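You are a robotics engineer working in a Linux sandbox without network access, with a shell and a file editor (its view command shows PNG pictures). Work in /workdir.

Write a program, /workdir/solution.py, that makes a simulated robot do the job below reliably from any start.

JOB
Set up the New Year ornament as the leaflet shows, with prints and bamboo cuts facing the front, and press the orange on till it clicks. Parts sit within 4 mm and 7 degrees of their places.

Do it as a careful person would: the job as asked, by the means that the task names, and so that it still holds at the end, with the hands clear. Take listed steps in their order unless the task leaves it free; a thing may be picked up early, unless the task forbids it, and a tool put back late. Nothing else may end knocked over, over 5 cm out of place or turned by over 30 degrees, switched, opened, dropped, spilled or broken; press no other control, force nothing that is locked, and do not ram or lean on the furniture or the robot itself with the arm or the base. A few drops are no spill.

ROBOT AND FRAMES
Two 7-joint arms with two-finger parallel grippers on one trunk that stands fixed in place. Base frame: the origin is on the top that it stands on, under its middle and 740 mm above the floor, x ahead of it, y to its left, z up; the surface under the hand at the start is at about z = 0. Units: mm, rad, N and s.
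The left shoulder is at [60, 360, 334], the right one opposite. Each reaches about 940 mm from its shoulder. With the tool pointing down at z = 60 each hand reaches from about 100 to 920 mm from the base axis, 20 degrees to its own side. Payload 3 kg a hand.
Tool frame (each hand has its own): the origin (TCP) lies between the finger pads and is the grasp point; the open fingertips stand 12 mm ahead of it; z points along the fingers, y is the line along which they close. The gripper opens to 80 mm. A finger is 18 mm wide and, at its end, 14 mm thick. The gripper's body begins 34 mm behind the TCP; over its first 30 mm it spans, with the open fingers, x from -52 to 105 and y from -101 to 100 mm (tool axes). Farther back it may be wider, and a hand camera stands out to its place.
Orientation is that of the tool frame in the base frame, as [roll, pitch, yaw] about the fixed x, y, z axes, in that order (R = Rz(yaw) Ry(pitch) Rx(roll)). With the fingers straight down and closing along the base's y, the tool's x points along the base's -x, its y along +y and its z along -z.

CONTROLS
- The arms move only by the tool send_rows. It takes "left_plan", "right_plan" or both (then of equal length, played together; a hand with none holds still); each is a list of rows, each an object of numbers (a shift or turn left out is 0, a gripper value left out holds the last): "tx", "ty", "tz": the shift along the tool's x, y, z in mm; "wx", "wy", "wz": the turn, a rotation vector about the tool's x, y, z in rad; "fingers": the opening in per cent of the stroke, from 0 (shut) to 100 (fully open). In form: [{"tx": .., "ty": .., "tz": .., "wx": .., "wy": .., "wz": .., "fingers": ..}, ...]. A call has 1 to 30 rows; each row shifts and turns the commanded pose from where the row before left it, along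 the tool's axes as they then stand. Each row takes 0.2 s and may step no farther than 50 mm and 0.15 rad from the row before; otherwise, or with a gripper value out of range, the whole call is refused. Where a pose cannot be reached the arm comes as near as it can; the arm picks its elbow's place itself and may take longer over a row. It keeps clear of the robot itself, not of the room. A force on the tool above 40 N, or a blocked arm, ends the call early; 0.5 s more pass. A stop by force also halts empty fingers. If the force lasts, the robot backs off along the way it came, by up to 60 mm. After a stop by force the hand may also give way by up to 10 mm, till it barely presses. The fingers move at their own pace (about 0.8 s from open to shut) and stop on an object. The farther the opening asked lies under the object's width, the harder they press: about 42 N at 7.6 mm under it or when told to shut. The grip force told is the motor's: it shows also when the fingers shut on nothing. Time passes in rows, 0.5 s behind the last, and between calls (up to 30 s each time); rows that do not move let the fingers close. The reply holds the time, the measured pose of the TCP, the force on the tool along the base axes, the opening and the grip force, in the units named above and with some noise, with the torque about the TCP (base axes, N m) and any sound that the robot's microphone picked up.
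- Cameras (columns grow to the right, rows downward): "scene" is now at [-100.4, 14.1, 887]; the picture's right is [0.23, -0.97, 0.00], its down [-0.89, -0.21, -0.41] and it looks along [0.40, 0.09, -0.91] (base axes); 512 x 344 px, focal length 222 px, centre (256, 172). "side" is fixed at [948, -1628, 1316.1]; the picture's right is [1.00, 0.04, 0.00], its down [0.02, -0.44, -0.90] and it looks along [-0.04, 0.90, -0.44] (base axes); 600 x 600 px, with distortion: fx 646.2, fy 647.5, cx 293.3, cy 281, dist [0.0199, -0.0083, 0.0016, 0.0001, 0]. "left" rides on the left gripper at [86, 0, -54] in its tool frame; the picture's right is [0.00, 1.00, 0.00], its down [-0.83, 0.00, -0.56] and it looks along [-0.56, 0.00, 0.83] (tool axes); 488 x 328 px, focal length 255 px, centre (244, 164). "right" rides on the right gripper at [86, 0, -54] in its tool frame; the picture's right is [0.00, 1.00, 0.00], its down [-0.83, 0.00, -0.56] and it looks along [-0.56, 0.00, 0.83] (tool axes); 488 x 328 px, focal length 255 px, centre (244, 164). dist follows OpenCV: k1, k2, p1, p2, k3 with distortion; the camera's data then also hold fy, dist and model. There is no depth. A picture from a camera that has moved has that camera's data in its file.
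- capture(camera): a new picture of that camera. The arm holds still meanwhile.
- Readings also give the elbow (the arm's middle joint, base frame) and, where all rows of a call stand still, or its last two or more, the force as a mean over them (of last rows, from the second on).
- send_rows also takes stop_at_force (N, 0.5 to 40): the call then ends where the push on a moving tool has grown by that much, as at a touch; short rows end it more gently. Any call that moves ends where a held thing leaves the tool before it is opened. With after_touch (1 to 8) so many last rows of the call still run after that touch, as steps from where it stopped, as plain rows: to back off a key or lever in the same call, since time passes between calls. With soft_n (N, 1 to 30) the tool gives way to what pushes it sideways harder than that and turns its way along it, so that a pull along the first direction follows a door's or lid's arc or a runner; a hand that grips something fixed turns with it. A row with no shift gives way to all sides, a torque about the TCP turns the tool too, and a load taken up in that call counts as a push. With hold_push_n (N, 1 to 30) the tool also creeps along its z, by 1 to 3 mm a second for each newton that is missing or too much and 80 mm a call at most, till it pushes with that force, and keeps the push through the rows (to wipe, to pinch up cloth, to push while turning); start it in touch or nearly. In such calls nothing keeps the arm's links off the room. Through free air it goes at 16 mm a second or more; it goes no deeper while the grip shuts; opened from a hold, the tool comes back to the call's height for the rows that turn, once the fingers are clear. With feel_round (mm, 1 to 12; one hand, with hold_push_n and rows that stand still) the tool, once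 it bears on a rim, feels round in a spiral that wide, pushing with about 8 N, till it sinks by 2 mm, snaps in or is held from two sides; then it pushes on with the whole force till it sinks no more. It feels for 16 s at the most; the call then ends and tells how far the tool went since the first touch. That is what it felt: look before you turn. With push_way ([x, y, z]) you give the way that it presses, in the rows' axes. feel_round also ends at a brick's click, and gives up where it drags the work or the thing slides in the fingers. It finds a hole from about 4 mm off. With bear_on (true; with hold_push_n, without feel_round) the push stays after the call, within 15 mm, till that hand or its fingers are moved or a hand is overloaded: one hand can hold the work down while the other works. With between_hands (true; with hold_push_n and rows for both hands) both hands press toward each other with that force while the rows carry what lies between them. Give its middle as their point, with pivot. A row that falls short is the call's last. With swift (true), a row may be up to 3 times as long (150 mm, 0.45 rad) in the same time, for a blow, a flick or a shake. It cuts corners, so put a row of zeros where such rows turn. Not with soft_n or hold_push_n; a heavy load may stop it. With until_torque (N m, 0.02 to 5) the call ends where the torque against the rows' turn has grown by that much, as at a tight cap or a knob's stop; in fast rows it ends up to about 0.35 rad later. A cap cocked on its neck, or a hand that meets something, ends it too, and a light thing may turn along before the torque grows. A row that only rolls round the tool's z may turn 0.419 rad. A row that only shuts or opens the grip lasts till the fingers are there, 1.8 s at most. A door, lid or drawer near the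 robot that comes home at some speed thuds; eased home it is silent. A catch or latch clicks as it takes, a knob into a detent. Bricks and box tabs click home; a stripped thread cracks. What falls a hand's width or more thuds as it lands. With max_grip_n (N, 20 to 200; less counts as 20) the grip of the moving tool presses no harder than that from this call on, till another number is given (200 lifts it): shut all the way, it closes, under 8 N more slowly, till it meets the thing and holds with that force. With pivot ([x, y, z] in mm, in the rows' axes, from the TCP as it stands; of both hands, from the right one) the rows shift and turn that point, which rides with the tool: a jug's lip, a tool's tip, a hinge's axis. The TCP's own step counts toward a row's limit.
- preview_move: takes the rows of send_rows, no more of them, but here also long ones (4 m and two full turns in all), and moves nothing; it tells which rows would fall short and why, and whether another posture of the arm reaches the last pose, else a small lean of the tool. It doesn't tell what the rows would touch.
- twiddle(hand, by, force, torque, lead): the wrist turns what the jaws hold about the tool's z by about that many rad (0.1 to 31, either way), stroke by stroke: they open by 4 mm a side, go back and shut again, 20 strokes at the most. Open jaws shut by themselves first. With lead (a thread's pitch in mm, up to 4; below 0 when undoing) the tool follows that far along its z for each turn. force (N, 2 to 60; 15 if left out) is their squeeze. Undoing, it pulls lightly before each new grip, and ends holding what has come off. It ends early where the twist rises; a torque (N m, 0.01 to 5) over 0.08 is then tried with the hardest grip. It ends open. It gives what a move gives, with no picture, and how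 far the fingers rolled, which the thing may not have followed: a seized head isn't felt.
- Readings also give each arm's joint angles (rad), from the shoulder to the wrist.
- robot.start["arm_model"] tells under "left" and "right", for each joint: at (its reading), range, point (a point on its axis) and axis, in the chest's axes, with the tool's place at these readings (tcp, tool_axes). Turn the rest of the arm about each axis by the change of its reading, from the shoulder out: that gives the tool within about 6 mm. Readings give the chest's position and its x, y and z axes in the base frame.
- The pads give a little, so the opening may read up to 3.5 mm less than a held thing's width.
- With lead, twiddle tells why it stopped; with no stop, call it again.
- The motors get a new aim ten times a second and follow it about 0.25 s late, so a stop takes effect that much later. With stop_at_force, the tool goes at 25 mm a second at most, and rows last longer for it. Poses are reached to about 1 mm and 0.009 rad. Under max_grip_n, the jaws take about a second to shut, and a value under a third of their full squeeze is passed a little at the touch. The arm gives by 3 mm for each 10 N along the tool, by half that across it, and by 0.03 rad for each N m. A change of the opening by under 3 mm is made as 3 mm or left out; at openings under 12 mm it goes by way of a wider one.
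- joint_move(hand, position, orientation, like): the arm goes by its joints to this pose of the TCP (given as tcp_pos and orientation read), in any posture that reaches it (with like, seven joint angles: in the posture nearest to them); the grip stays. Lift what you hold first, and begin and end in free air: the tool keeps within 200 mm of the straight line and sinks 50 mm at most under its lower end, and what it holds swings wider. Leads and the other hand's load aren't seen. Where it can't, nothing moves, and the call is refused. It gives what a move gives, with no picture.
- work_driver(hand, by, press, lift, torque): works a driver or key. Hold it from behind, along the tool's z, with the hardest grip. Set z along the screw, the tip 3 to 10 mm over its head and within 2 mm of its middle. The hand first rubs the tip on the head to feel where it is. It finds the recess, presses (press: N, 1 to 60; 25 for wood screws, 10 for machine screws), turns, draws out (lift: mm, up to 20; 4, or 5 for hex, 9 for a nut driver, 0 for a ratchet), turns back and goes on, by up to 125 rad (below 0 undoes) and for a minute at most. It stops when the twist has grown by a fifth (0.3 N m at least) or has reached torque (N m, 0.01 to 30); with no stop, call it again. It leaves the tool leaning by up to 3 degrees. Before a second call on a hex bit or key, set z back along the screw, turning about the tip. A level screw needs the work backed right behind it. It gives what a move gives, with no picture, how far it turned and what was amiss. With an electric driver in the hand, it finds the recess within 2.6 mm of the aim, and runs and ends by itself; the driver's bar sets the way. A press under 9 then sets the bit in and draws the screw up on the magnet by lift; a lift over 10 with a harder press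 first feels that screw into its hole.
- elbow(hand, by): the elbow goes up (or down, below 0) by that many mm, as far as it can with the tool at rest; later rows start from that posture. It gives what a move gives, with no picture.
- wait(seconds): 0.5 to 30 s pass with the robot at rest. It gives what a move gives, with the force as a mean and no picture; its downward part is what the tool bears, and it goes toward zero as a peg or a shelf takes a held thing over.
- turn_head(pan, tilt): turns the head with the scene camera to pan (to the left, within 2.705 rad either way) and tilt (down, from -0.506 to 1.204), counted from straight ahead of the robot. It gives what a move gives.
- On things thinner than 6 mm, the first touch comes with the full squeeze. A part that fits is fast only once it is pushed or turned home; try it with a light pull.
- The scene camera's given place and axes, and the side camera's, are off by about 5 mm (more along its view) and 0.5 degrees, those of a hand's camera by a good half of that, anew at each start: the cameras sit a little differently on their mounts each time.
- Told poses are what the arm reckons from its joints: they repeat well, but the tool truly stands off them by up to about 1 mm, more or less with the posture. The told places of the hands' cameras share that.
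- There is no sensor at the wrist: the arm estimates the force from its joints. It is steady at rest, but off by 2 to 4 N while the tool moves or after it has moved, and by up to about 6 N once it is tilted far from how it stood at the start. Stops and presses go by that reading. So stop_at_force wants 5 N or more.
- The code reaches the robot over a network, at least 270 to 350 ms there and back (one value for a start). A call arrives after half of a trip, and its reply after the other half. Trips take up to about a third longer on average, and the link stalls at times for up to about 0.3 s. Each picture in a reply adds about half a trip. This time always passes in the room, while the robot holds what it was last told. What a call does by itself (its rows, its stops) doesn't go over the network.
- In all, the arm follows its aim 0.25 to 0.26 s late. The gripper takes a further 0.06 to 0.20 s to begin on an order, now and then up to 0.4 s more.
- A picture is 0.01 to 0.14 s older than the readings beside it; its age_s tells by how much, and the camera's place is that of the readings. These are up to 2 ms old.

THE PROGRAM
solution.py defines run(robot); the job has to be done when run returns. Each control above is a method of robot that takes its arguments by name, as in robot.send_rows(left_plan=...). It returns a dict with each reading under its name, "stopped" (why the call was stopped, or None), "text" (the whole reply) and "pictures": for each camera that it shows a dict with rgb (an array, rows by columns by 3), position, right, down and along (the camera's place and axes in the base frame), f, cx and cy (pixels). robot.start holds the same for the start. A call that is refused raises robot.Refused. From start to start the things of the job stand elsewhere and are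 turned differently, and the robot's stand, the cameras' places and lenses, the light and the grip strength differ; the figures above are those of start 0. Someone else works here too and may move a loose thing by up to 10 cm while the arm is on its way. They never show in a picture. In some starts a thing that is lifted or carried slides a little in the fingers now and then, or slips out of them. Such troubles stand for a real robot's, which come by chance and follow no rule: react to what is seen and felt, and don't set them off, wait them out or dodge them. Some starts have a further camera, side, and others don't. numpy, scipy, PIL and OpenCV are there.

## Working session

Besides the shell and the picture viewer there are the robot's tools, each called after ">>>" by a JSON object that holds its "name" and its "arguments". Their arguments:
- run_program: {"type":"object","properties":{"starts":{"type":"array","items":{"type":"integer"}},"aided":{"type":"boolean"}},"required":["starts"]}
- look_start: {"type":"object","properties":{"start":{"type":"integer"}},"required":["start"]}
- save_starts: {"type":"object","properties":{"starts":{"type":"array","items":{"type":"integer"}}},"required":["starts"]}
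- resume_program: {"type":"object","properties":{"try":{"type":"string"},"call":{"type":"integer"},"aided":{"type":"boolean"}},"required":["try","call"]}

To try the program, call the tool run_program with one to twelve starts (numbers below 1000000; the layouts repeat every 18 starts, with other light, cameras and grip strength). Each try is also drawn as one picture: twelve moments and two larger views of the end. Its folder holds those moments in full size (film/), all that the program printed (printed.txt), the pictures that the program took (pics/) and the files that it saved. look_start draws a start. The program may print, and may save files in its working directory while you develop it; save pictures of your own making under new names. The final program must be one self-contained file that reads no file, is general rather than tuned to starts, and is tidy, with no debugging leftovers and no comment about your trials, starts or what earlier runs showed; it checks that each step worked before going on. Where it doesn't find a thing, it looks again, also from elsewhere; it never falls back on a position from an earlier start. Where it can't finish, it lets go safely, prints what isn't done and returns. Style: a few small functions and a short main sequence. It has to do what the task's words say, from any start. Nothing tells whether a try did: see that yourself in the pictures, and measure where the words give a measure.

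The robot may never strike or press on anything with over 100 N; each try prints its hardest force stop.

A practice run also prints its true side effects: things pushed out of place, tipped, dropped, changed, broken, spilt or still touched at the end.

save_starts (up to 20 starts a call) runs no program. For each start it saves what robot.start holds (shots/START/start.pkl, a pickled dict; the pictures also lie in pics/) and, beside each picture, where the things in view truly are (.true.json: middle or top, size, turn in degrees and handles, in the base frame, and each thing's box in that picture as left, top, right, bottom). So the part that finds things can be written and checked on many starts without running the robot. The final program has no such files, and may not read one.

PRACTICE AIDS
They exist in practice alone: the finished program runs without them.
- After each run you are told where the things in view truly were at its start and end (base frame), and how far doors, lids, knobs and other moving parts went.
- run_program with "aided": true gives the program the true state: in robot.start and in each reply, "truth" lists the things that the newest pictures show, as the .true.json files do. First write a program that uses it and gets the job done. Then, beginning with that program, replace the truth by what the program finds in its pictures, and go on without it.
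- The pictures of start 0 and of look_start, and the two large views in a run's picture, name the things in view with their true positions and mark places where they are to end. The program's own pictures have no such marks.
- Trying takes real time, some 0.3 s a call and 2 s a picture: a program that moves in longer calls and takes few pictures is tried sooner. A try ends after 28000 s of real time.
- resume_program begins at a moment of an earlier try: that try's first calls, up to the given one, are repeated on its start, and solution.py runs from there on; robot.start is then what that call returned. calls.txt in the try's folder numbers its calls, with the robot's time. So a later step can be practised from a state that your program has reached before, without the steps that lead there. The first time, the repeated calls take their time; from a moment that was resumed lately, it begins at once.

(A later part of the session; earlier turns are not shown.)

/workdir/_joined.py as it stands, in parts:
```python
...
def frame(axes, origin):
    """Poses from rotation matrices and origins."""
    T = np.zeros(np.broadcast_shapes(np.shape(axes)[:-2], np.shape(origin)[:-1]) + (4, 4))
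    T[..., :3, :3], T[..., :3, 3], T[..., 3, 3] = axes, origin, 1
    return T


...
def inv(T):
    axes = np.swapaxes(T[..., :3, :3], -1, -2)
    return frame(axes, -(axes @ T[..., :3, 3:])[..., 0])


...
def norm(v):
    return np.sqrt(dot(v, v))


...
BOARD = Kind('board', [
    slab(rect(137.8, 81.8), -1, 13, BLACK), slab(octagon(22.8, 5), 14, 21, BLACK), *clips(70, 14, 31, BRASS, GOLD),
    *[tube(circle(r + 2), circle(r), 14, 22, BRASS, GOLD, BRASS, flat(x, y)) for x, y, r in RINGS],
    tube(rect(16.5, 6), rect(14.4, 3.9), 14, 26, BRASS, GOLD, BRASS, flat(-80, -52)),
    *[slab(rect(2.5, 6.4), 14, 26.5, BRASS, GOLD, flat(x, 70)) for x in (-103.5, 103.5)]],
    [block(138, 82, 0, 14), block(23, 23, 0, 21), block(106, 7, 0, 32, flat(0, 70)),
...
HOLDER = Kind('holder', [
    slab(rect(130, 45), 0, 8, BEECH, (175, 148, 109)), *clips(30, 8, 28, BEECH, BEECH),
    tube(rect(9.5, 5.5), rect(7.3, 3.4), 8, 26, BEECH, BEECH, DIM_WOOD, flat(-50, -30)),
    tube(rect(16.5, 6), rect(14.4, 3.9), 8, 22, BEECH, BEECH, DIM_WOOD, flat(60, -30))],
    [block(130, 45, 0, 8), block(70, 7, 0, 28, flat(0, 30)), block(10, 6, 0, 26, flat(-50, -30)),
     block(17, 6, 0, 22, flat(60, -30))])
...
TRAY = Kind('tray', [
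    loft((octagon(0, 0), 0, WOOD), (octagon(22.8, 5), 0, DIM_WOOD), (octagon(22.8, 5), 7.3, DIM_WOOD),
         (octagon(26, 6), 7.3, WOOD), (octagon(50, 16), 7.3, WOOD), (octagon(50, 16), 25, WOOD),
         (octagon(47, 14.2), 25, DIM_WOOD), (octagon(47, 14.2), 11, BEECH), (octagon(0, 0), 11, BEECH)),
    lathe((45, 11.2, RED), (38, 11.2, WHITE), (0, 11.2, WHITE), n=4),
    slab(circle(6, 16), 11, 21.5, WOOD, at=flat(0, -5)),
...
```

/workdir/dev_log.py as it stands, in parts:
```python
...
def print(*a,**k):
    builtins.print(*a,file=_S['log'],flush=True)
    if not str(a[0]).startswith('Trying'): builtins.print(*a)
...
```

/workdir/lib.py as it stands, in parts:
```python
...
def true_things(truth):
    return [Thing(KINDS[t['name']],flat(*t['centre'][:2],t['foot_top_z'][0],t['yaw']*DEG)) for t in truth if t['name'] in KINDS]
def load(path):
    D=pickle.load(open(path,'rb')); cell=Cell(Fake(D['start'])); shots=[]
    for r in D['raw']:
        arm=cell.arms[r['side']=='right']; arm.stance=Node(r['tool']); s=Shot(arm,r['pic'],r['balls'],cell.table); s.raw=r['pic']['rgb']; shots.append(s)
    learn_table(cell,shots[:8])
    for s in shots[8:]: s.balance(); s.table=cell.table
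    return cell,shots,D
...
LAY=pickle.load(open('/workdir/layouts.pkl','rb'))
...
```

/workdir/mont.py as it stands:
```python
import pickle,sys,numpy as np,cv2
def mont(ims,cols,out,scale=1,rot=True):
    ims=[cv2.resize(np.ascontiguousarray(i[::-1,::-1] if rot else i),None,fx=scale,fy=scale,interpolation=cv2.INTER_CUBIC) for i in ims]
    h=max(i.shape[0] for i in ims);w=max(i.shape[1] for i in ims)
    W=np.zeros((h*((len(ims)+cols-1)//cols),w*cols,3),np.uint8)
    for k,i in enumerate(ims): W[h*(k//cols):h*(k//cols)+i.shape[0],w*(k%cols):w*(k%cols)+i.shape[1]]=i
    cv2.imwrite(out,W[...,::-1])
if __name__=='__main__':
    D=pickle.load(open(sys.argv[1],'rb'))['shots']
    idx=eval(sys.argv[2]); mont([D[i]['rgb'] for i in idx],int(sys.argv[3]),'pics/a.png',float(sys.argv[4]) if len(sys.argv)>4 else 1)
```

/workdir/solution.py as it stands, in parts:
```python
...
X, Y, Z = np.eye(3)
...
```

>>> {"name": "run_program", "arguments": {"starts": [224,225,226,227,228,229,230,231,232,233]}}

```text
start 224: the program ran to its end; ended at 1348 s after 707 calls; force stops 0; side effects: none; picture: runs/052_start224/film.png
truly, at the start (base frame, mm): lacquer board middle [306.0, 51.0, 16.0], turned -175.0 degrees; offering stand foot middle [247.0, 282.0, 22.0], turned -77.0 degrees; offering tray middle [233.0, 450.0, 15.0], turned 72.0 degrees; large mochi middle [419.0, 381.0, 17.0], turned -88.0 degrees; small mochi middle [406.0, 240.0, 15.0], turned 172.0 degrees; straw tub middle [322.0, 195.0, 17.0], turned -66.0 degrees; bamboo bundle middle [286.0, -131.0, 50.0], turned -37.0 degrees; straw tub middle [192.0, -111.0, 17.0], turned -106.0 degrees; bamboo bundle middle [337.0, -188.0, 50.0], turned -141.0 degrees; sake barrel middle [323.0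, -356.0, 18.0], turned 28.0 degrees; gold screen middle [545.0, -225.0, 71.0], turned -113.0 degrees; red fan middle [510.0, -155.0, 61.0], turned -113.0 degrees; greeting plaque middle [467.0, -257.0, 41.0], turned -113.0 degrees; toy orange middle [445.0, 482.0, 12.0], turned -157.0 degrees; leaflet middle [687.0, 192.0, 133.0], turned -96.0 degrees; ornament holder middle [518.0, -213.0, 14.0], turned -113.0 degrees
truly, at the end (base frame, mm): lacquer board middle [306.0, 51.0, 16.0], turned -175.0 degrees; offering stand foot middle [307.0, 51.0, 36.0], turned 5.0 degrees; offering tray middle [307.0, 51.0, 65.0], turned -175.0 degrees; large mochi middle [308.0, 56.0, 79.0], turned 177.0 degrees; small mochi middle [308.0, 55.0, 102.0], turned -82.0 degrees; straw tub middle [408.0, 42.0, 31.0], turned -62.0 degrees; bamboo bundle middle [208.0, 24.0, 69.0], turned -174.0 degrees; straw tub middle [208.0, 24.0, 31.0], turned 179.0 degrees; bamboo bundle middle [407.0, 42.0, 69.0], turned -176.0 degrees; sake barrel middle [222.0, 93.0, 32.0], turned -175.0 degrees; gold screen middle [312.0, -19.0, 77.0], turned -175.0 degrees; red fan middle [311.0, 14.0, 115.0], turned -175.0 degrees; greeting plaque middle [382.0, 110.0, 47.0], turned -175.0 degrees; toy orange middle [308.0, 55.0, 121.0], turned -161.0 degrees

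start 225: the program ran to its end; ended at 1409 s after 734 calls; force stops 0; side effects: none; picture: runs/052_start225/film.png
truly, at the start (base frame, mm): lacquer board middle [372.0, 83.0, 16.0], turned -95.0 degrees; offering stand foot middle [409.0, 307.0, 22.0], turned 36.0 degrees; offering tray middle [294.0, 426.0, 15.0], turned -108.0 degrees; large mochi middle [177.0, 218.0, 17.0], turned 171.0 degrees; small mochi middle [520.0, 81.0, 15.0], turned -13.0 degrees; straw tub middle [543.0, -4.0, 17.0], turned 116.0 degrees; bamboo bundle middle [405.0, -104.0, 50.0], turned -94.0 degrees; straw tub middle [157.0, 40.0, 17.0], turned 147.0 degrees; bamboo bundle middle [398.0, -237.0, 50.0], turned -141.0 degrees; sake barrel middle [353.0, -120.0, 18.0], turned -119.0 degrees; gold screen middle [585.0, -219.0, 71.0], turned -79.0 degrees; red fan middle [517.0, -181.0, 61.0], turned -79.0 degrees; greeting plaque middle [538.0, -290.0, 41.0], turned -79.0 degrees; toy orange middle [538.0, 243.0, 12.0], turned 75.0 degrees; ornament holder middle [556.0, -225.0, 14.0], turned -79.0 degrees; leaflet middle [688.0, 298.0, 133.0], turned -90.0 degrees
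truly, at the end (base frame, mm): lacquer board middle [372.0, 83.0, 16.0], turned -95.0 degrees; offering stand foot middle [373.0, 83.0, 36.0], turned 84.0 degrees; offering tray middle [373.0, 83.0, 65.0], turned -97.0 degrees; large mochi middle [368.0, 84.0, 79.0], turned 92.0 degrees; small mochi middle [369.0, 85.0, 102.0], turned -167.0 degrees; straw tub middle [400.0, 180.0, 31.0], turned -166.0 degrees; bamboo bundle middle [382.0, -17.0, 69.0], turned -96.0 degrees; straw tub middle [381.0, -18.0, 31.0], turned 64.0 degrees; bamboo bundle middle [400.0, 179.0, 69.0], turned -96.0 degrees; sake barrel middle [314.0, 8.0, 32.0], turned -95.0 degrees; gold screen middle [442.0, 76.0, 77.0], turned -95.0 degrees; red fan middle [411.0, 78.0, 115.0], turned -97.0 degrees; greeting plaque middle [328.0, 168.0, 47.0], turned -96.0 degrees; toy orange middle [369.0, 85.0, 121.0], turned 61.0 degrees
Trying again, as the tray is not where it was.

start 226: the program ran to its end; ended at 1511 s after 806 calls; force stops 0; side effects: none; picture: runs/052_start226/film.png
truly, at the start (base frame, mm): lacquer board middle [358.0, 68.0, 16.0], turned -19.0 degrees; offering stand foot middle [353.0, 278.0, 22.0], turned 171.0 degrees; offering tray middle [191.0, 521.0, 15.0], turned 166.0 degrees; large mochi middle [256.0, 257.0, 17.0], turned 129.0 degrees; small mochi middle [515.0, 283.0, 15.0], turned 34.0 degrees; straw tub middle [115.0, -174.0, 17.0], turned -88.0 degrees; bamboo bundle middle [329.0, -115.0, 50.0], turned -100.0 degrees; straw tub middle [201.0, -214.0, 17.0], turned 130.0 degrees; bamboo bundle middle [307.0, -180.0, 50.0], turned -163.0 degrees; sake barrel middle [575.0, -216.0, 18.0], turned 107.0 degrees; gold screen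 middle [482.0, -252.0, 71.0], turned -86.0 degrees; red fan middle [419.0, -206.0, 61.0], turned -86.0 degrees; greeting plaque middle [426.0, -316.0, 41.0], turned -86.0 degrees; toy orange middle [442.0, 400.0, 12.0], turned -79.0 degrees; leaflet middle [683.0, 308.0, 133.0], turned -90.0 degrees; ornament holder middle [452.0, -254.0, 14.0], turned -86.0 degrees
truly, at the end (base frame, mm): lacquer board middle [358.0, 68.0, 16.0], turned -19.0 degrees; offering stand foot middle [358.0, 68.0, 36.0], turned 161.0 degrees; offering tray middle [358.0, 68.0, 65.0], turned -19.0 degrees; large mochi middle [356.0, 63.0, 79.0], turned 88.0 degrees; small mochi middle [357.0, 64.0, 102.0], turned 119.0 degrees; straw tub middle [270.0, 118.0, 31.0], turned -19.0 degrees; bamboo bundle middle [270.0, 118.0, 69.0], turned -19.0 degrees; straw tub middle [458.0, 52.0, 31.0], turned 100.0 degrees; bamboo bundle middle [458.0, 52.0, 69.0], turned -20.0 degrees; sake barrel middle [417.0, -5.0, 32.0], turned -19.0 degrees; gold screen middle [381.0, 134.0, 77.0], turned -19.0 degrees; red fan middle [371.0, 104.0, 115.0], turned -19.0 degrees; greeting plaque middle [265.0, 46.0, 47.0], turned -19.0 degrees; toy orange middle [357.0, 64.0, 121.0], turned 179.0 degrees
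Trying again, as the foot is not where it was.
Trying again, as the barrel is not where it was.

start 227: the program ran to its end; ended at 1726 s after 894 calls; force stops 0; side effects: none; picture: runs/052_start227/film.png
truly, at the start (base frame, mm): lacquer board middle [240.0, 138.0, 16.0], turned -171.0 degrees; offering stand foot middle [291.0, 340.0, 22.0], turned -172.0 degrees; offering tray middle [187.0, 552.0, 15.0], turned 25.0 degrees; large mochi middle [497.0, 379.0, 17.0], turned -125.0 degrees; small mochi middle [433.0, 203.0, 15.0], turned -1.0 degrees; straw tub middle [550.0, 90.0, 17.0], turned 2.0 degrees; bamboo bundle middle [286.0, -45.0, 50.0], turned -66.0 degrees; straw tub middle [133.0, -99.0, 17.0], turned 148.0 degrees; bamboo bundle middle [296.0, -136.0, 50.0], turned -94.0 degrees; sake barrel middle [194.0, -217.0, 18.0], turned -161.0 degrees; gold screen middle [467.0, -165.0, 71.0], turned -90.0 degrees; red fan middle [407.0, -115.0, 61.0], turned -90.0 degrees; greeting plaque middle [408.0, -225.0, 41.0], turned -90.0 degrees; toy orange middle [411.0, 439.0, 12.0], turned -159.0 degrees; leaflet middle [683.0, 274.0, 133.0], turned -91.0 degrees; ornament holder middle [437.0, -165.0, 14.0], turned -90.0 degrees
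truly, at the end (base frame, mm): lacquer board middle [266.0, 138.0, 16.0], turned -147.0 degrees; offering stand foot middle [266.0, 138.0, 36.0], turned -56.0 degrees; offering tray middle [266.0, 138.0, 65.0], turned -146.0 degrees; large mochi middle [263.0, 142.0, 79.0], turned 98.0 degrees; small mochi middle [264.0, 142.0, 102.0], turned 44.0 degrees; straw tub middle [360.0, 178.0, 31.0], turned -141.0 degrees; bamboo bundle middle [191.0, 68.0, 69.0], turned -146.0 degrees; straw tub middle [192.0, 68.0, 31.0], turned -33.0 degrees; bamboo bundle middle [360.0, 178.0, 69.0], turned -146.0 degrees; sake barrel middle [172.0, 135.0, 32.0], turned -146.0 degrees; gold screen middle [304.0, 79.0, 77.0], turned -146.0 degrees; red fan middle [288.0, 106.0, 115.0], turned -147.0 degrees; greeting plaque middle [304.0, 225.0, 47.0], turned -146.0 degrees; toy orange middle [264.0, 142.0, 121.0], turned 45.0 degrees
Trying again, as the tray is not where it was.
Trying another view, as the left arm has no clear way.
Trying another view, as the left arm has no clear way.

start 228: the program ran to its end; ended at 1815 s after 922 calls; force stops 0; side effects: none; picture: runs/052_start228/film.png
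truly, at the start (base frame, mm): lacquer board middle [255.0, -71.0, 16.0], turned -6.0 degrees; offering stand foot middle [312.0, 96.0, 22.0], turned -29.0 degrees; offering tray middle [471.0, 392.0, 15.0], turned -35.0 degrees; large mochi middle [219.0, 293.0, 17.0], turned -119.0 degrees; small mochi middle [214.0, 101.0, 15.0], turned -134.0 degrees; straw tub middle [548.0, -237.0, 17.0], turned 55.0 degrees; bamboo bundle middle [379.0, -247.0, 50.0], turned -99.0 degrees; straw tub middle [159.0, -235.0, 17.0], turned -160.0 degrees; bamboo bundle middle [311.0, -265.0, 50.0], turned -137.0 degrees; sake barrel middle [562.0, -299.0, 18.0], turned -38.0 degrees; gold screen middle [490.0, -320.0, 71.0], turned -90.0 degrees; red fan middle [430.0, -270.0, 61.0], turned -90.0 degrees; greeting plaque middle [430.0, -380.0, 41.0], turned -90.0 degrees; toy orange middle [399.0, 228.0, 12.0], turned 144.0 degrees; leaflet middle [586.0, 79.0, 133.0], turned -102.0 degrees; ornament holder middle [460.0, -320.0, 14.0], turned -90.0 degrees
truly, at the end (base frame, mm): lacquer board middle [274.0, -117.0, 16.0], turned -18.0 degrees; offering stand foot middle [273.0, -117.0, 36.0], turned -17.0 degrees; offering tray middle [273.0, -117.0, 65.0], turned -17.0 degrees; large mochi middle [272.0, -121.0, 79.0], turned -128.0 degrees; small mochi middle [272.0, -121.0, 102.0], turned -153.0 degrees; straw tub middle [374.0, -131.0, 31.0], turned 34.0 degrees; bamboo bundle middle [374.0, -131.0, 69.0], turned -18.0 degrees; straw tub middle [184.0, -70.0, 31.0], turned -47.0 degrees; bamboo bundle middle [184.0, -71.0, 69.0], turned -18.0 degrees; sake barrel middle [335.0, -190.0, 32.0], turned -17.0 degrees; gold screen middle [295.0, -51.0, 77.0], turned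 -18.0 degrees; red fan middle [284.0, -81.0, 115.0], turned -17.0 degrees; greeting plaque middle [182.0, -143.0, 47.0], turned -18.0 degrees; toy orange middle [272.0, -121.0, 121.0], turned 55.0 degrees
Trying again, as joint_move was refused: it found no way there; nothing moved.
Trying again, as the foot is not where it was.
Trying again, as joint_move was refused: it found no way there; nothing moved.
Trying again, as joint_move was refused: it found no way there; nothing moved.
Trying another view, as the right arm has no clear way.
Trying another view, as the right arm has no clear way.

start 229: the program ran to its end; ended at 1482 s after 779 calls; force stops 0; side effects: none; picture: runs/052_start229/film.png
truly, at the start (base frame, mm): lacquer board middle [349.0, 155.0, 16.0], turned -88.0 degrees; offering stand foot middle [480.0, 382.0, 22.0], turned -123.0 degrees; offering tray middle [346.0, 543.0, 15.0], turned -61.0 degrees; large mochi middle [528.0, 262.0, 17.0], turned -5.0 degrees; small mochi middle [486.0, 90.0, 15.0], turned -59.0 degrees; straw tub middle [182.0, 177.0, 17.0], turned -46.0 degrees; bamboo bundle middle [254.0, -122.0, 50.0], turned -95.0 degrees; straw tub middle [198.0, 88.0, 17.0], turned -59.0 degrees; bamboo bundle middle [300.0, -117.0, 50.0], turned -160.0 degrees; sake barrel middle [599.0, -148.0, 18.0], turned 61.0 degrees; gold screen middle [472.0, -176.0, 71.0], turned -92.0 degrees; red fan middle [415.0, -124.0, 61.0], turned -92.0 degrees; greeting plaque middle [410.0, -234.0, 41.0], turned -92.0 degrees; leaflet middle [696.0, 306.0, 133.0], turned -92.0 degrees; ornament holder middle [443.0, -175.0, 14.0], turned -92.0 degrees
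truly, at the end (base frame, mm): lacquer board middle [349.0, 155.0, 16.0], turned -88.0 degrees; offering stand foot middle [348.0, 155.0, 36.0], turned 2.0 degrees; offering tray middle [347.0, 155.0, 65.0], turned -89.0 degrees; large mochi middle [343.0, 156.0, 79.0], turned 42.0 degrees; small mochi middle [342.0, 156.0, 102.0], turned -169.0 degrees; straw tub middle [369.0, 55.0, 31.0], turned -116.0 degrees; bamboo bundle middle [369.0, 54.0, 69.0], turned -88.0 degrees; straw tub middle [364.0, 255.0, 31.0], turned -6.0 degrees; bamboo bundle middle [364.0, 255.0, 69.0], turned -90.0 degrees; sake barrel middle [300.0, 73.0, 32.0], turned -87.0 degrees; gold screen middle [418.0, 157.0, 77.0], turned -88.0 degrees; red fan middle [385.0, 156.0, 115.0], turned -89.0 degrees; greeting plaque middle [295.0, 233.0, 47.0], turned -88.0 degrees; toy orange middle [342.0, 156.0, 121.0], turned 60.0 degrees
Trying again, as the tray is not where it was.
Trying again, as the barrel is not where it was.

start 230: the program ran to its end; ended at 1808 s after 949 calls; force stops 0; side effects: none; picture: runs/052_start230/film.png
truly, at the start (base frame, mm): lacquer board middle [357.0, -121.0, 16.0], turned 8.0 degrees; offering stand foot middle [200.0, 58.0, 22.0], turned 104.0 degrees; offering tray middle [418.0, 266.0, 15.0], turned -113.0 degrees; large mochi middle [511.0, 97.0, 17.0], turned -157.0 degrees; small mochi middle [249.0, 212.0, 15.0], turned 32.0 degrees; straw tub middle [203.0, -354.0, 17.0], turned 108.0 degrees; bamboo bundle middle [300.0, -344.0, 50.0], turned -29.0 degrees; straw tub middle [260.0, -544.0, 17.0], turned -3.0 degrees; bamboo bundle middle [275.0, -409.0, 50.0], turned -140.0 degrees; sake barrel middle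 [182.0, -544.0, 18.0], turned 143.0 degrees; gold screen middle [488.0, -381.0, 71.0], turned -98.0 degrees; red fan middle [436.0, -323.0, 61.0], turned -98.0 degrees; greeting plaque middle [420.0, -432.0, 41.0], turned -98.0 degrees; toy orange middle [307.0, 67.0, 12.0], turned -58.0 degrees; leaflet middle [702.0, 88.0, 133.0], turned -89.0 degrees; ornament holder middle [458.0, -377.0, 14.0], turned -98.0 degrees
truly, at the end (base frame, mm): lacquer board middle [357.0, -121.0, 16.0], turned 8.0 degrees; offering stand foot middle [357.0, -121.0, 36.0], turned 8.0 degrees; offering tray middle [357.0, -120.0, 65.0], turned 8.0 degrees; large mochi middle [359.0, -125.0, 79.0], turned -61.0 degrees; small mochi middle [359.0, -124.0, 102.0], turned 122.0 degrees; straw tub middle [454.0, -91.0, 31.0], turned 124.0 degrees; bamboo bundle middle [256.0, -118.0, 69.0], turned 9.0 degrees; straw tub middle [256.0, -117.0, 31.0], turned -89.0 degrees; bamboo bundle middle [454.0, -90.0, 69.0], turned 9.0 degrees; sake barrel middle [443.0, -160.0, 32.0], turned 7.0 degrees; gold screen middle [347.0, -52.0, 77.0], turned 8.0 degrees; red fan middle [353.0, -83.0, 115.0], turned 8.0 degrees; greeting plaque middle [285.0, -183.0, 47.0], turned 8.0 degrees; toy orange middle [359.0, -124.0, 121.0], turned -89.0 degrees
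Trying again, as the foot is not where it was.
Trying again, as the large mochi is not where it was.

start 231: the program ran to its end; ended at 1478 s after 773 calls; force stops 0; side effects: none; picture: runs/052_start231/film.png
truly, at the start (base frame, mm): lacquer board middle [320.0, 130.0, 16.0], turned -90.0 degrees; offering stand foot middle [259.0, 329.0, 22.0], turned -177.0 degrees; offering tray middle [307.0, 603.0, 15.0], turned 138.0 degrees; large mochi middle [466.0, 192.0, 17.0], turned -35.0 degrees; small mochi middle [463.0, 580.0, 15.0], turned -173.0 degrees; straw tub middle [230.0, -271.0, 17.0], turned 6.0 degrees; bamboo bundle middle [331.0, -82.0, 50.0], turned -88.0 degrees; straw tub middle [186.0, 132.0, 17.0], turned -46.0 degrees; bamboo bundle middle [397.0, -155.0, 50.0], turned -97.0 degrees; sake barrel middle [185.0, -11.0, 18.0], turned -171.0 degrees; gold screen middle [503.0, -168.0, 71.0], turned -91.0 degrees; red fan middle [444.0, -117.0, 61.0], turned -91.0 degrees; greeting plaque middle [442.0, -227.0, 41.0], turned -91.0 degrees; toy orange middle [381.0, 342.0, 12.0], turned -165.0 degrees; ornament holder middle [473.0, -167.0, 14.0], turned -91.0 degrees; leaflet middle [634.0, 353.0, 133.0], turned -86.0 degrees
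truly, at the end (base frame, mm): lacquer board middle [320.0, 130.0, 16.0], turned -90.0 degrees; offering stand foot middle [320.0, 130.0, 36.0], turned -180.0 degrees; offering tray middle [320.0, 131.0, 65.0], turned -90.0 degrees; large mochi middle [316.0, 131.0, 79.0], turned -165.0 degrees; small mochi middle [316.0, 131.0, 102.0], turned -52.0 degrees; straw tub middle [338.0, 30.0, 31.0], turned 167.0 degrees; bamboo bundle middle [338.0, 230.0, 69.0], turned -89.0 degrees; straw tub middle [338.0, 230.0, 31.0], turned -61.0 degrees; bamboo bundle middle [339.0, 29.0, 69.0], turned -91.0 degrees; sake barrel middle [269.0, 50.0, 32.0], turned -92.0 degrees; gold screen middle [390.0, 129.0, 77.0], turned -90.0 degrees; red fan middle [358.0, 131.0, 115.0], turned -90.0 degrees; greeting plaque middle [268.0, 210.0, 47.0], turned -90.0 degrees; toy orange middle [316.0, 131.0, 121.0], turned 150.0 degrees
Trying again, as the foot is not where it was.

start 232: the program ran to its end; ended at 1280 s after 714 calls; force stops 0; side effects: none; picture: runs/052_start232/film.png
truly, at the start (base frame, mm): lacquer board middle [414.0, 126.0, 16.0], turned 173.0 degrees; offering stand foot middle [282.0, 330.0, 22.0], turned -95.0 degrees; offering tray middle [207.0, 505.0, 15.0], turned 9.0 degrees; large mochi middle [391.0, 474.0, 17.0], turned -127.0 degrees; small mochi middle [155.0, 203.0, 15.0], turned 17.0 degrees; straw tub middle [261.0, -156.0, 17.0], turned 159.0 degrees; bamboo bundle middle [278.0, -7.0, 50.0], turned -66.0 degrees; straw tub middle [228.0, 186.0, 17.0], turned -143.0 degrees; bamboo bundle middle [300.0, -64.0, 50.0], turned -138.0 degrees; sake barrel middle [196.0, -37.0, 18.0], turned -100.0 degrees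; gold screen middle [493.0, -176.0, 71.0], turned -102.0 degrees; red fan middle [445.0, -114.0, 61.0], turned -102.0 degrees; greeting plaque middle [422.0, -222.0, 41.0], turned -102.0 degrees; toy orange middle [305.0, 527.0, 12.0], turned -9.0 degrees; leaflet middle [695.0, 370.0, 133.0], turned -83.0 degrees; ornament holder middle [464.0, -170.0, 14.0], turned -102.0 degrees
truly, at the end (base frame, mm): lacquer board middle [414.0, 126.0, 16.0], turned 173.0 degrees; offering stand foot middle [414.0, 126.0, 36.0], turned -6.0 degrees; offering tray middle [414.0, 127.0, 65.0], turned 173.0 degrees; large mochi middle [415.0, 131.0, 79.0], turned -104.0 degrees; small mochi middle [415.0, 131.0, 102.0], turned 112.0 degrees; straw tub middle [313.0, 119.0, 31.0], turned -105.0 degrees; bamboo bundle middle [512.0, 96.0, 69.0], turned 175.0 degrees; straw tub middle [512.0, 96.0, 31.0], turned -70.0 degrees; bamboo bundle middle [313.0, 120.0, 69.0], turned 172.0 degrees; sake barrel middle [340.0, 184.0, 32.0], turned 174.0 degrees; gold screen middle [405.0, 53.0, 77.0], turned 173.0 degrees; red fan middle [410.0, 89.0, 115.0], turned 173.0 degrees; greeting plaque middle [500.0, 168.0, 47.0], turned 173.0 degrees; toy orange middle [415.0, 131.0, 121.0], turned -8.0 degrees

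start 233: the program ran to its end; ended at 1486 s after 806 calls; force stops 0; side effects: none; picture: runs/052_start233/film.png
truly, at the start (base frame, mm): lacquer board middle [353.0, 12.0, 16.0], turned -94.0 degrees; offering stand foot middle [540.0, -51.0, 22.0], turned -125.0 degrees; offering tray middle [501.0, 324.0, 15.0], turned 105.0 degrees; large mochi middle [138.0, 168.0, 17.0], turned -64.0 degrees; small mochi middle [521.0, 54.0, 15.0], turned -51.0 degrees; straw tub middle [273.0, -323.0, 17.0], turned -1.0 degrees; bamboo bundle middle [244.0, -257.0, 50.0], turned -41.0 degrees; straw tub middle [231.0, -416.0, 17.0], turned 146.0 degrees; bamboo bundle middle [414.0, -345.0, 50.0], turned -103.0 degrees; sake barrel middle [151.0, 24.0, 18.0], turned 114.0 degrees; gold screen middle [565.0, -241.0, 71.0], turned -80.0 degrees; red fan middle [497.0, -202.0, 61.0], turned -80.0 degrees; greeting plaque middle [516.0, -310.0, 41.0], turned -80.0 degrees; toy orange middle [371.0, 318.0, 12.0], turned -45.0 degrees; leaflet middle [710.0, 145.0, 133.0], turned -93.0 degrees; ornament holder middle [535.0, -246.0, 14.0], turned -80.0 degrees
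truly, at the end (base frame, mm): lacquer board middle [353.0, 12.0, 16.0], turned -94.0 degrees; offering stand foot middle [353.0, 13.0, 36.0], turned 176.0 degrees; offering tray middle [354.0, 13.0, 65.0], turned -94.0 degrees; large mochi middle [349.0, 14.0, 79.0], turned -155.0 degrees; small mochi middle [349.0, 14.0, 102.0], turned 132.0 degrees; straw tub middle [364.0, -89.0, 31.0], turned -105.0 degrees; bamboo bundle middle [364.0, -89.0, 69.0], turned -94.0 degrees; straw tub middle [378.0, 111.0, 31.0], turned -87.0 degrees; bamboo bundle middle [378.0, 112.0, 69.0], turned -94.0 degrees; sake barrel middle [298.0, -64.0, 32.0], turned -94.0 degrees; gold screen middle [426.0, 7.0, 77.0], turned -94.0 degrees; red fan middle [389.0, 11.0, 115.0], turned -94.0 degrees; greeting plaque middle [307.0, 96.0, 47.0], turned -94.0 degrees; toy orange middle [349.0, 14.0, 121.0], turned -133.0 degrees
Trying again, as joint_move was refused: it found no way there; nothing moved.
Trying again, as the barrel is not where it was.
```

```bash
cd /workdir && cat > t169.py <<'E'
import numpy as np
# board, foot, tray, large, small, tub, bamboo, tub, bamboo, barrel, screen, fan, plaque, orange: x y yaw
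D={224:"306 51 -175;307 51 5;307 51 -175;308 56 0;308 55 0;408 42 0;208 24 -174;208 24 0;407 42 -176;222 93 -175;312 -19 -175;311 14 -175;382 110 -175;308 55 0",
225:"372 83 -95;373 83 84;373 83 -97;368 84 0;369 85 0;400 180 0;382 -17 -96;381 -18 0;400 179 -96;314 8 -95;442 76 -95;411 78 -97;328 168 -96;369 85 0",
226:"358 68 -19;358 68 161;358 68 -19;356 63 0;357 64 0;270 118 0;270 118 -19;458 52 0;458 52 -20;417 -5 -19;381 134 -19;371 104 -19;265 46 -19;357 64 0",
227:"266 138 -147;266 138 -56;266 138 -146;263 142 0;264 142 0;360 178 0;191 68 -146;192 68 0;360 178 -146;172 135 -146;304 79 -146;288 106 -147;304 225 -146;264 142 0",
228:"274 -117 -18;273 -117 -17;273 -117 -17;272 -121 0;272 -121 0;374 -131 0;374 -131 -18;184 -70 0;184 -71 -18;335 -190 -17;295 -51 -18;284 -81 -17;182 -143 -18;272 -121 0",
229:"349 155 -88;348 155 2;347 155 -89;343 156 0;342 156 0;369 55 0;369 54 -88;364 255 0;364 255 -90;300 73 -87;418 157 -88;385 156 -89;295 233 -88;342 156 0",
230:"357 -121 8;357 -121 8;357 -120 8;359 -125 0;359 -124 0;454 -91 0;256 -118 9;256 -117 0;454 -90 9;443 -160 7;347 -52 8;353 -83 8;285 -183 8;359 -124 0",
231:"320 130 -90;320 130 -180;320 131 -90;316 131 0;316 131 0;338 30 0;338 230 -89;338 230 0;339 29 -91;269 50 -92;390 129 -90;358 131 -90;268 210 -90;316 131 0",
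232:"414 126 173;414 126 -6;414 127 173;415 131 0;415 131 0;313 119 0;512 96 175;512 96 0;313 120 172;340 184 174;405 53 173;410 89 173;500 168 173;415 131 0",
233:"353 12 -94;353 13 176;354 13 -94;349 14 0;349 14 0;364 -89 0;364 -89 -94;378 111 0;378 112 -94;298 -64 -94;426 7 -94;389 11 -94;307 96 -94;349 14 0"}
P=[('foot',0,0,90),('tray',0,0,360),('large',0,-5,0),('small',0,-5,0),('tub',100,18,0),('bamboo',100,18,360),('tub',100,18,0),('bamboo',100,18,360),('barrel',80,-50,360),('screen',0,70,360),('fan',0,38,360),('plaque',-80,-52,360),('orange',0,-5,0)]
for n,s in D.items():
    A=np.array([r.split() for r in s.split(';')],float); a=np.radians(A[0,2]); R=np.array([[np.cos(a),np.sin(a)],[-np.sin(a),np.cos(a)]]); E=[];Y=[]
    for (nm,x,y,p),r in zip(P,A[1:]):
        u=R@(r[:2]-A[0,:2]); E.append((round(float(np.hypot((abs(u[0]) if x==100 else u[0])-x,u[1]-y)),1),nm))
        if p: Y.append((float(abs((r[2]-A[0,2]+p/2)%p-p/2)),nm))
    print(n,max(E),max(Y))
E
python t169.py; head -3 runs/052_start229/calls.txt; grep -ih "snap\|click\|thud\|left the tool" runs/052_start229/calls.txt | head -5; cmp solution.py runs/052_start229/solution.py; cat cs.py
```

```text
224 (2.6, 'small') (1.0, 'bamboo')
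225 (2.5, 'small') (2.0, 'tray')
226 (1.2, 'plaque') (1.0, 'bamboo')
227 (1.4, 'barrel') (1.0, 'tray')
228 (2.1, 'bamboo') (1.0, 'tray')
229 (2.3, 'small') (2.0, 'bamboo')
230 (2.3, 'small') (1.0, 'barrel')
231 (1.4, 'small') (2.0, 'barrel')
232 (3.6, 'screen') (2.0, 'bamboo')
233 (3.2, 'screen') (0.0, 'tray')
1 0.9 s send_rows
2 2.4 s send_rows
3 3.5 s send_rows
"""python cs.py run from to [cols] [scale]: contact sheet of a run's pictures"""
import sys,glob,cv2,numpy as np
run,a,b=sys.argv[1],int(sys.argv[2]),int(sys.argv[3]); cols=int(sys.argv[4]) if sys.argv[4:] else 5; k=float(sys.argv[5]) if sys.argv[5:] else .75
fs=sorted([(int(f.split('/')[-1].split('_')[0]),f) for f in glob.glob(f'runs/{run}/pics/*.png')]); ims=[]
for n,f in fs:
    if a<=n<=b and ('left' in f or 'right' in f):
        im=cv2.resize(cv2.imread(f),None,fx=k,fy=k,interpolation=cv2.INTER_AREA); cv2.putText(im,f.split('/')[-1][:-4],(3,14),0,.5,(255,0,255),2); ims.append(im)
while len(ims)%cols: ims.append(ims[0]*0)
cv2.imwrite('pics/cs.png',np.vstack([np.hstack(ims[i:i+cols]) for i in range(0,len(ims),cols)])); print(len(ims))
```

View /workdir/runs/052_start233/film.png

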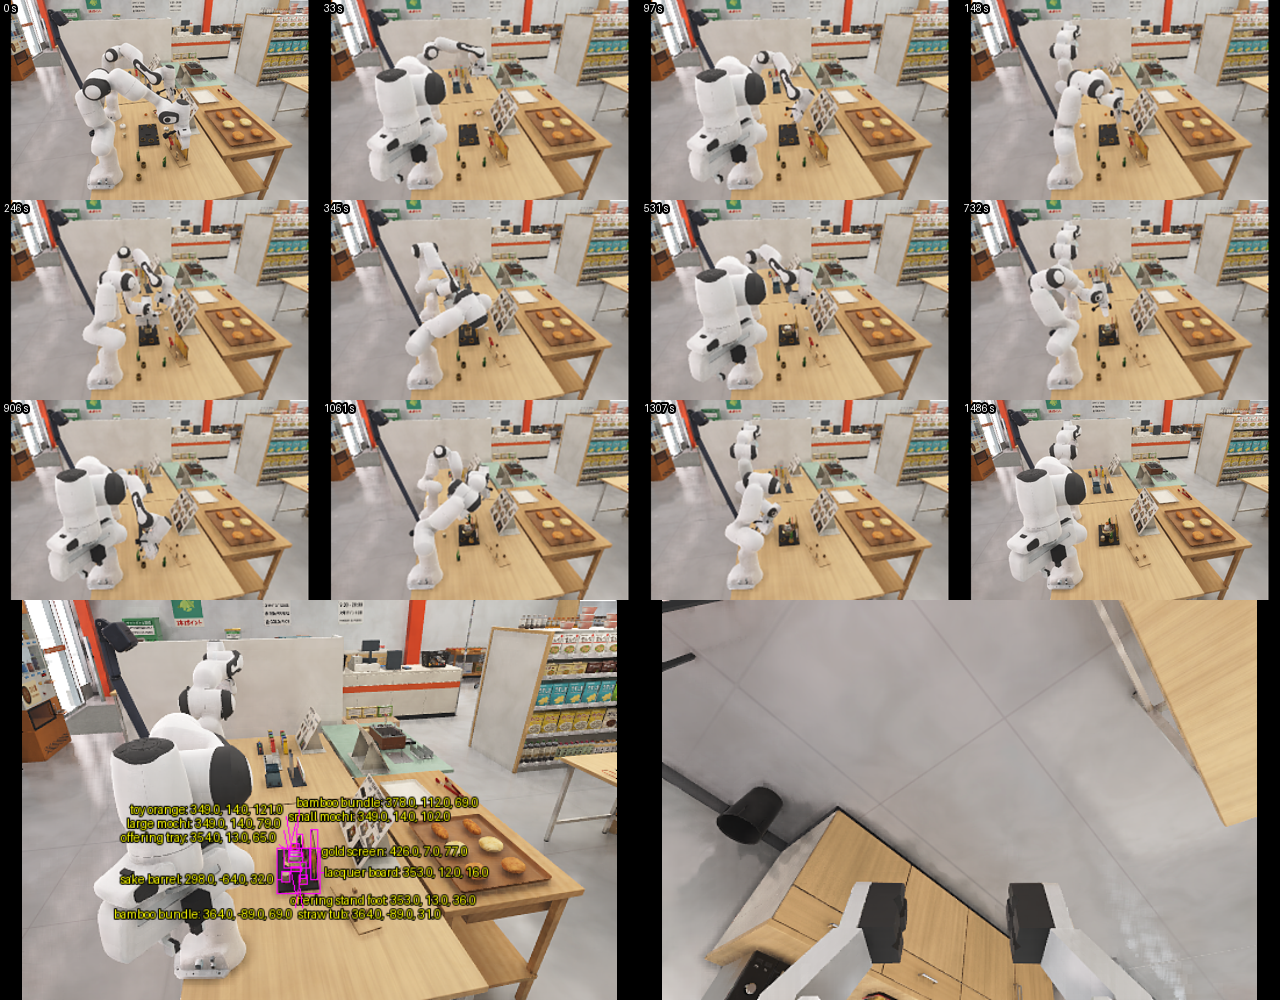

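```bash
cd /workdir && cat > t170.py <<'E'
# grasps = pictures taken with the tool low; prints where each was, to tell a re-grasp after a drop from a moved part
from lib import *
for n in range(224,234):
    T=true_things(LAY[n%18]); out=[]
    M=frame(np.transpose([[0,1,0],[-.83,0,-.56],[-.56,0,.83]]),[86,0,-54])
    for k,f in sorted((int(f.split('/')[-1].split('_')[0]),f) for f in glob.glob(f'runs/052_start{n}/pics/*.json') if '/000_' not in f):
        c=json.load(open(f)); t=(frame(np.transpose([c[a] for a in('right','down','along')]),c['position'])@np.linalg.inv(M))[:3,3]
        if t[2]<36:
            p=min([x for x in T if x.kind not in (BOARD,HOLDER)],key=lambda x:norm(x.T[:2,3]-t[:2])); d=norm(p.T[:2,3]-t[:2])
            out.append('%d:%s'%(k,p.name[:5] if d<(52 if p.kind is TRAY else 8) else '(%.0f,%.0f,%.0f)'%tuple(t)))
    print(n,' '.join(out))
E
python t170.py
```

```text
224 119:foot 217:tray 266:large 366:small 416:orang 463:tub 510:tub 680:barre
225 117:foot 257:(287,371,26) 308:large 395:small 440:orang 487:tub 536:tub 702:barre
226 116:foot 165:foot 261:tray 315:large 410:small 458:orang 507:tub 557:tub 772:(607,-166,33)
227 122:(241,137,29) 154:foot 251:tray 331:(577,-38,28) 385:large 479:small 525:orang 575:tub 624:tub 809:barre 853:(602,-79,31)
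228 189:(254,-71,28) 271:(394,132,30) 365:tray 414:large 515:small 560:orang 609:tub 655:tub 901:barre
229 121:foot 225:tray 261:tray 310:large 406:small 451:orang 495:tub 539:tub 704:barre 735:(725,-255,31)
230 115:foot 158:(172,73,30) 267:tray 317:large 356:(493,39,21) 452:small 500:orang 547:tub 606:tub 875:barre 922:(400,119,29)
231 158:(320,380,30) 265:tray 320:large 418:small 470:orang 519:tub 564:tub 735:barre
232 114:foot 224:tray 275:large 372:small 418:orang 463:tub 510:tub 679:barre
233 117:foot 223:tray 266:large 365:small 414:orang 470:tub 524:tub 755:(99,23,31)
```

```bash
cd /workdir && python - <<'E'
import glob,cv2,numpy as np
rows=[]
for n,a in ((226,116),(229,225),(229,704),(230,115),(230,317)):
    fs=[x for x in sorted((int(f.split('/')[-1].split('_')[0]),f) for f in glob.glob(f'runs/052_start{n}/pics/*.png')) if x[0]>=a][:7]; r=[]
    for k,f in fs:
        im=cv2.resize(cv2.imread(f),None,fx=.55,fy=.55,interpolation=cv2.INTER_AREA); cv2.putText(im,f'{n} {k}',(3,14),0,.5,(255,0,255),2); r.append(im)
    rows.append(np.hstack(r))
cv2.imwrite('pics/cs.png',np.vstack(rows))
E
grep -n "LOG\|open(\|pickle\|truth\|start [0-9]" solution.py | head; sed -n 1,25p solution.py; python -m pyflakes solution.py 2>&1 | head -5
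```

```text
"""Sets up the New Year ornament.

Every thing is known as a small mesh. The hands' cameras find the meshes by colour and fit them by their
edges. One hand carries a part while the other hand's camera watches it go into its place.
Lengths are in mm and angles in rad; a pose is a 4 x 4 matrix, and the front of a thing is its -y.
"""
import collections
import copy
import functools
import itertools
import operator

import cv2
import numpy as np
from scipy.spatial import ConvexHull
from scipy.spatial.transform import Rotation

DEG = np.pi / 180
X, Y, Z = np.eye(3)
DICE = np.random.default_rng(0)


class Trouble(Exception):
    """A step did not work out."""
python3.13: No module named pyflakes
```

View /workdir/pics/cs.png

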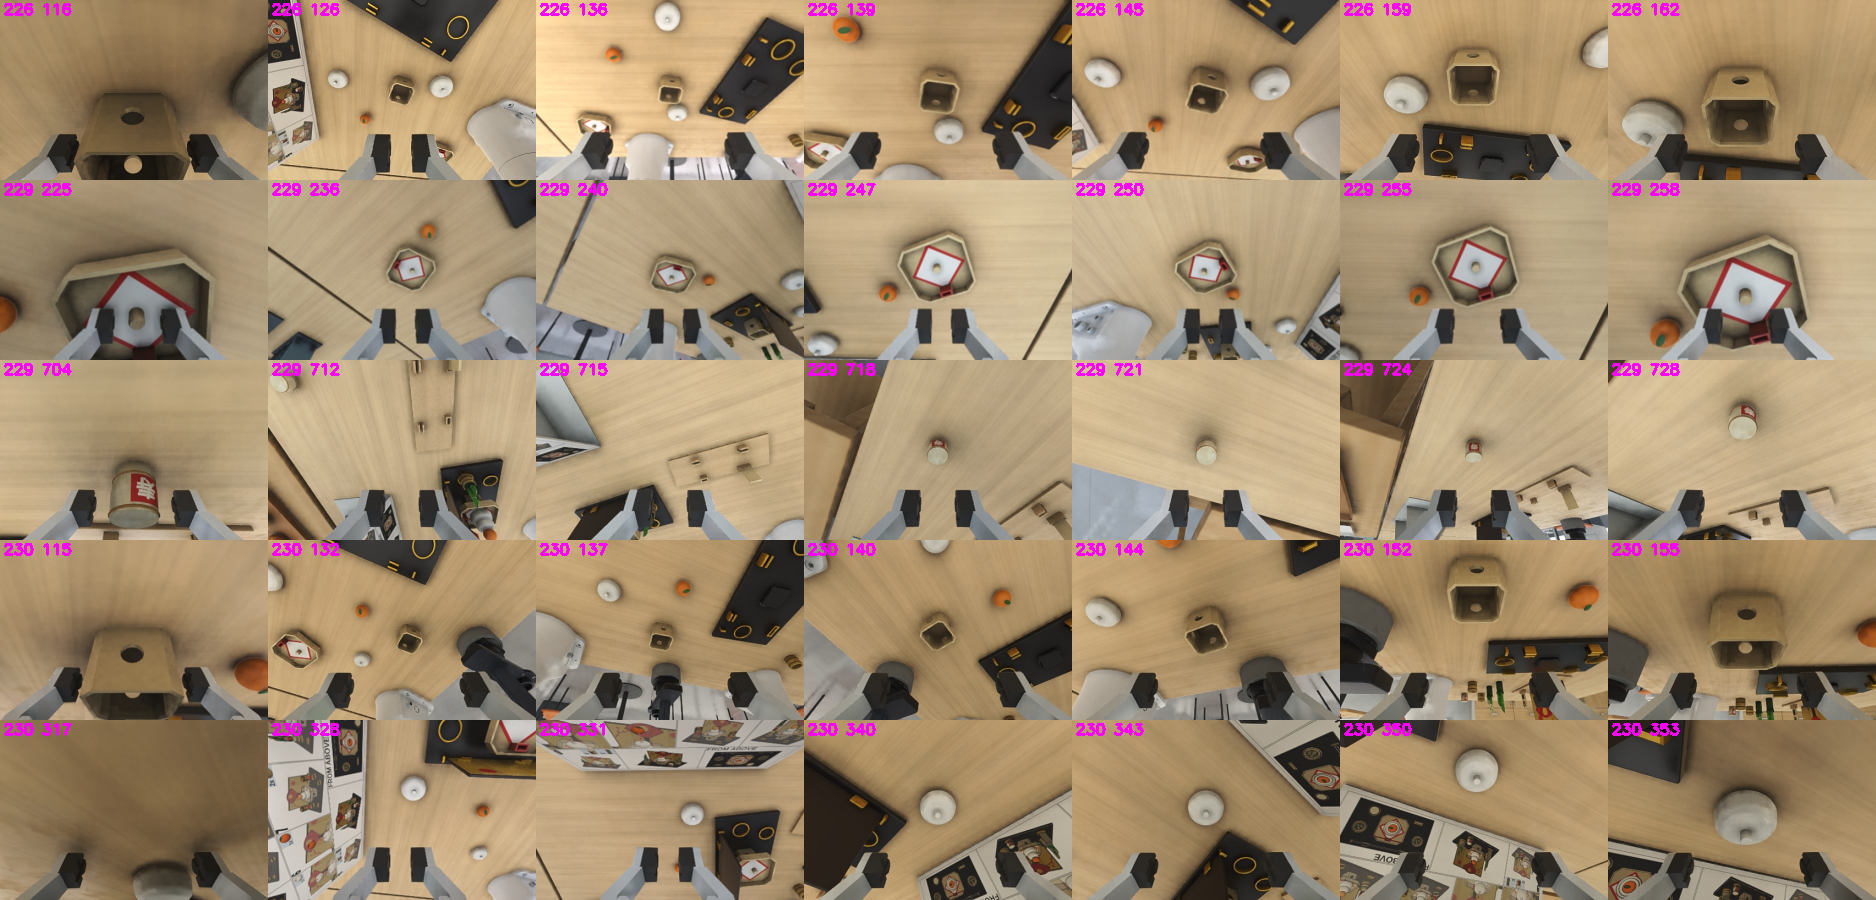

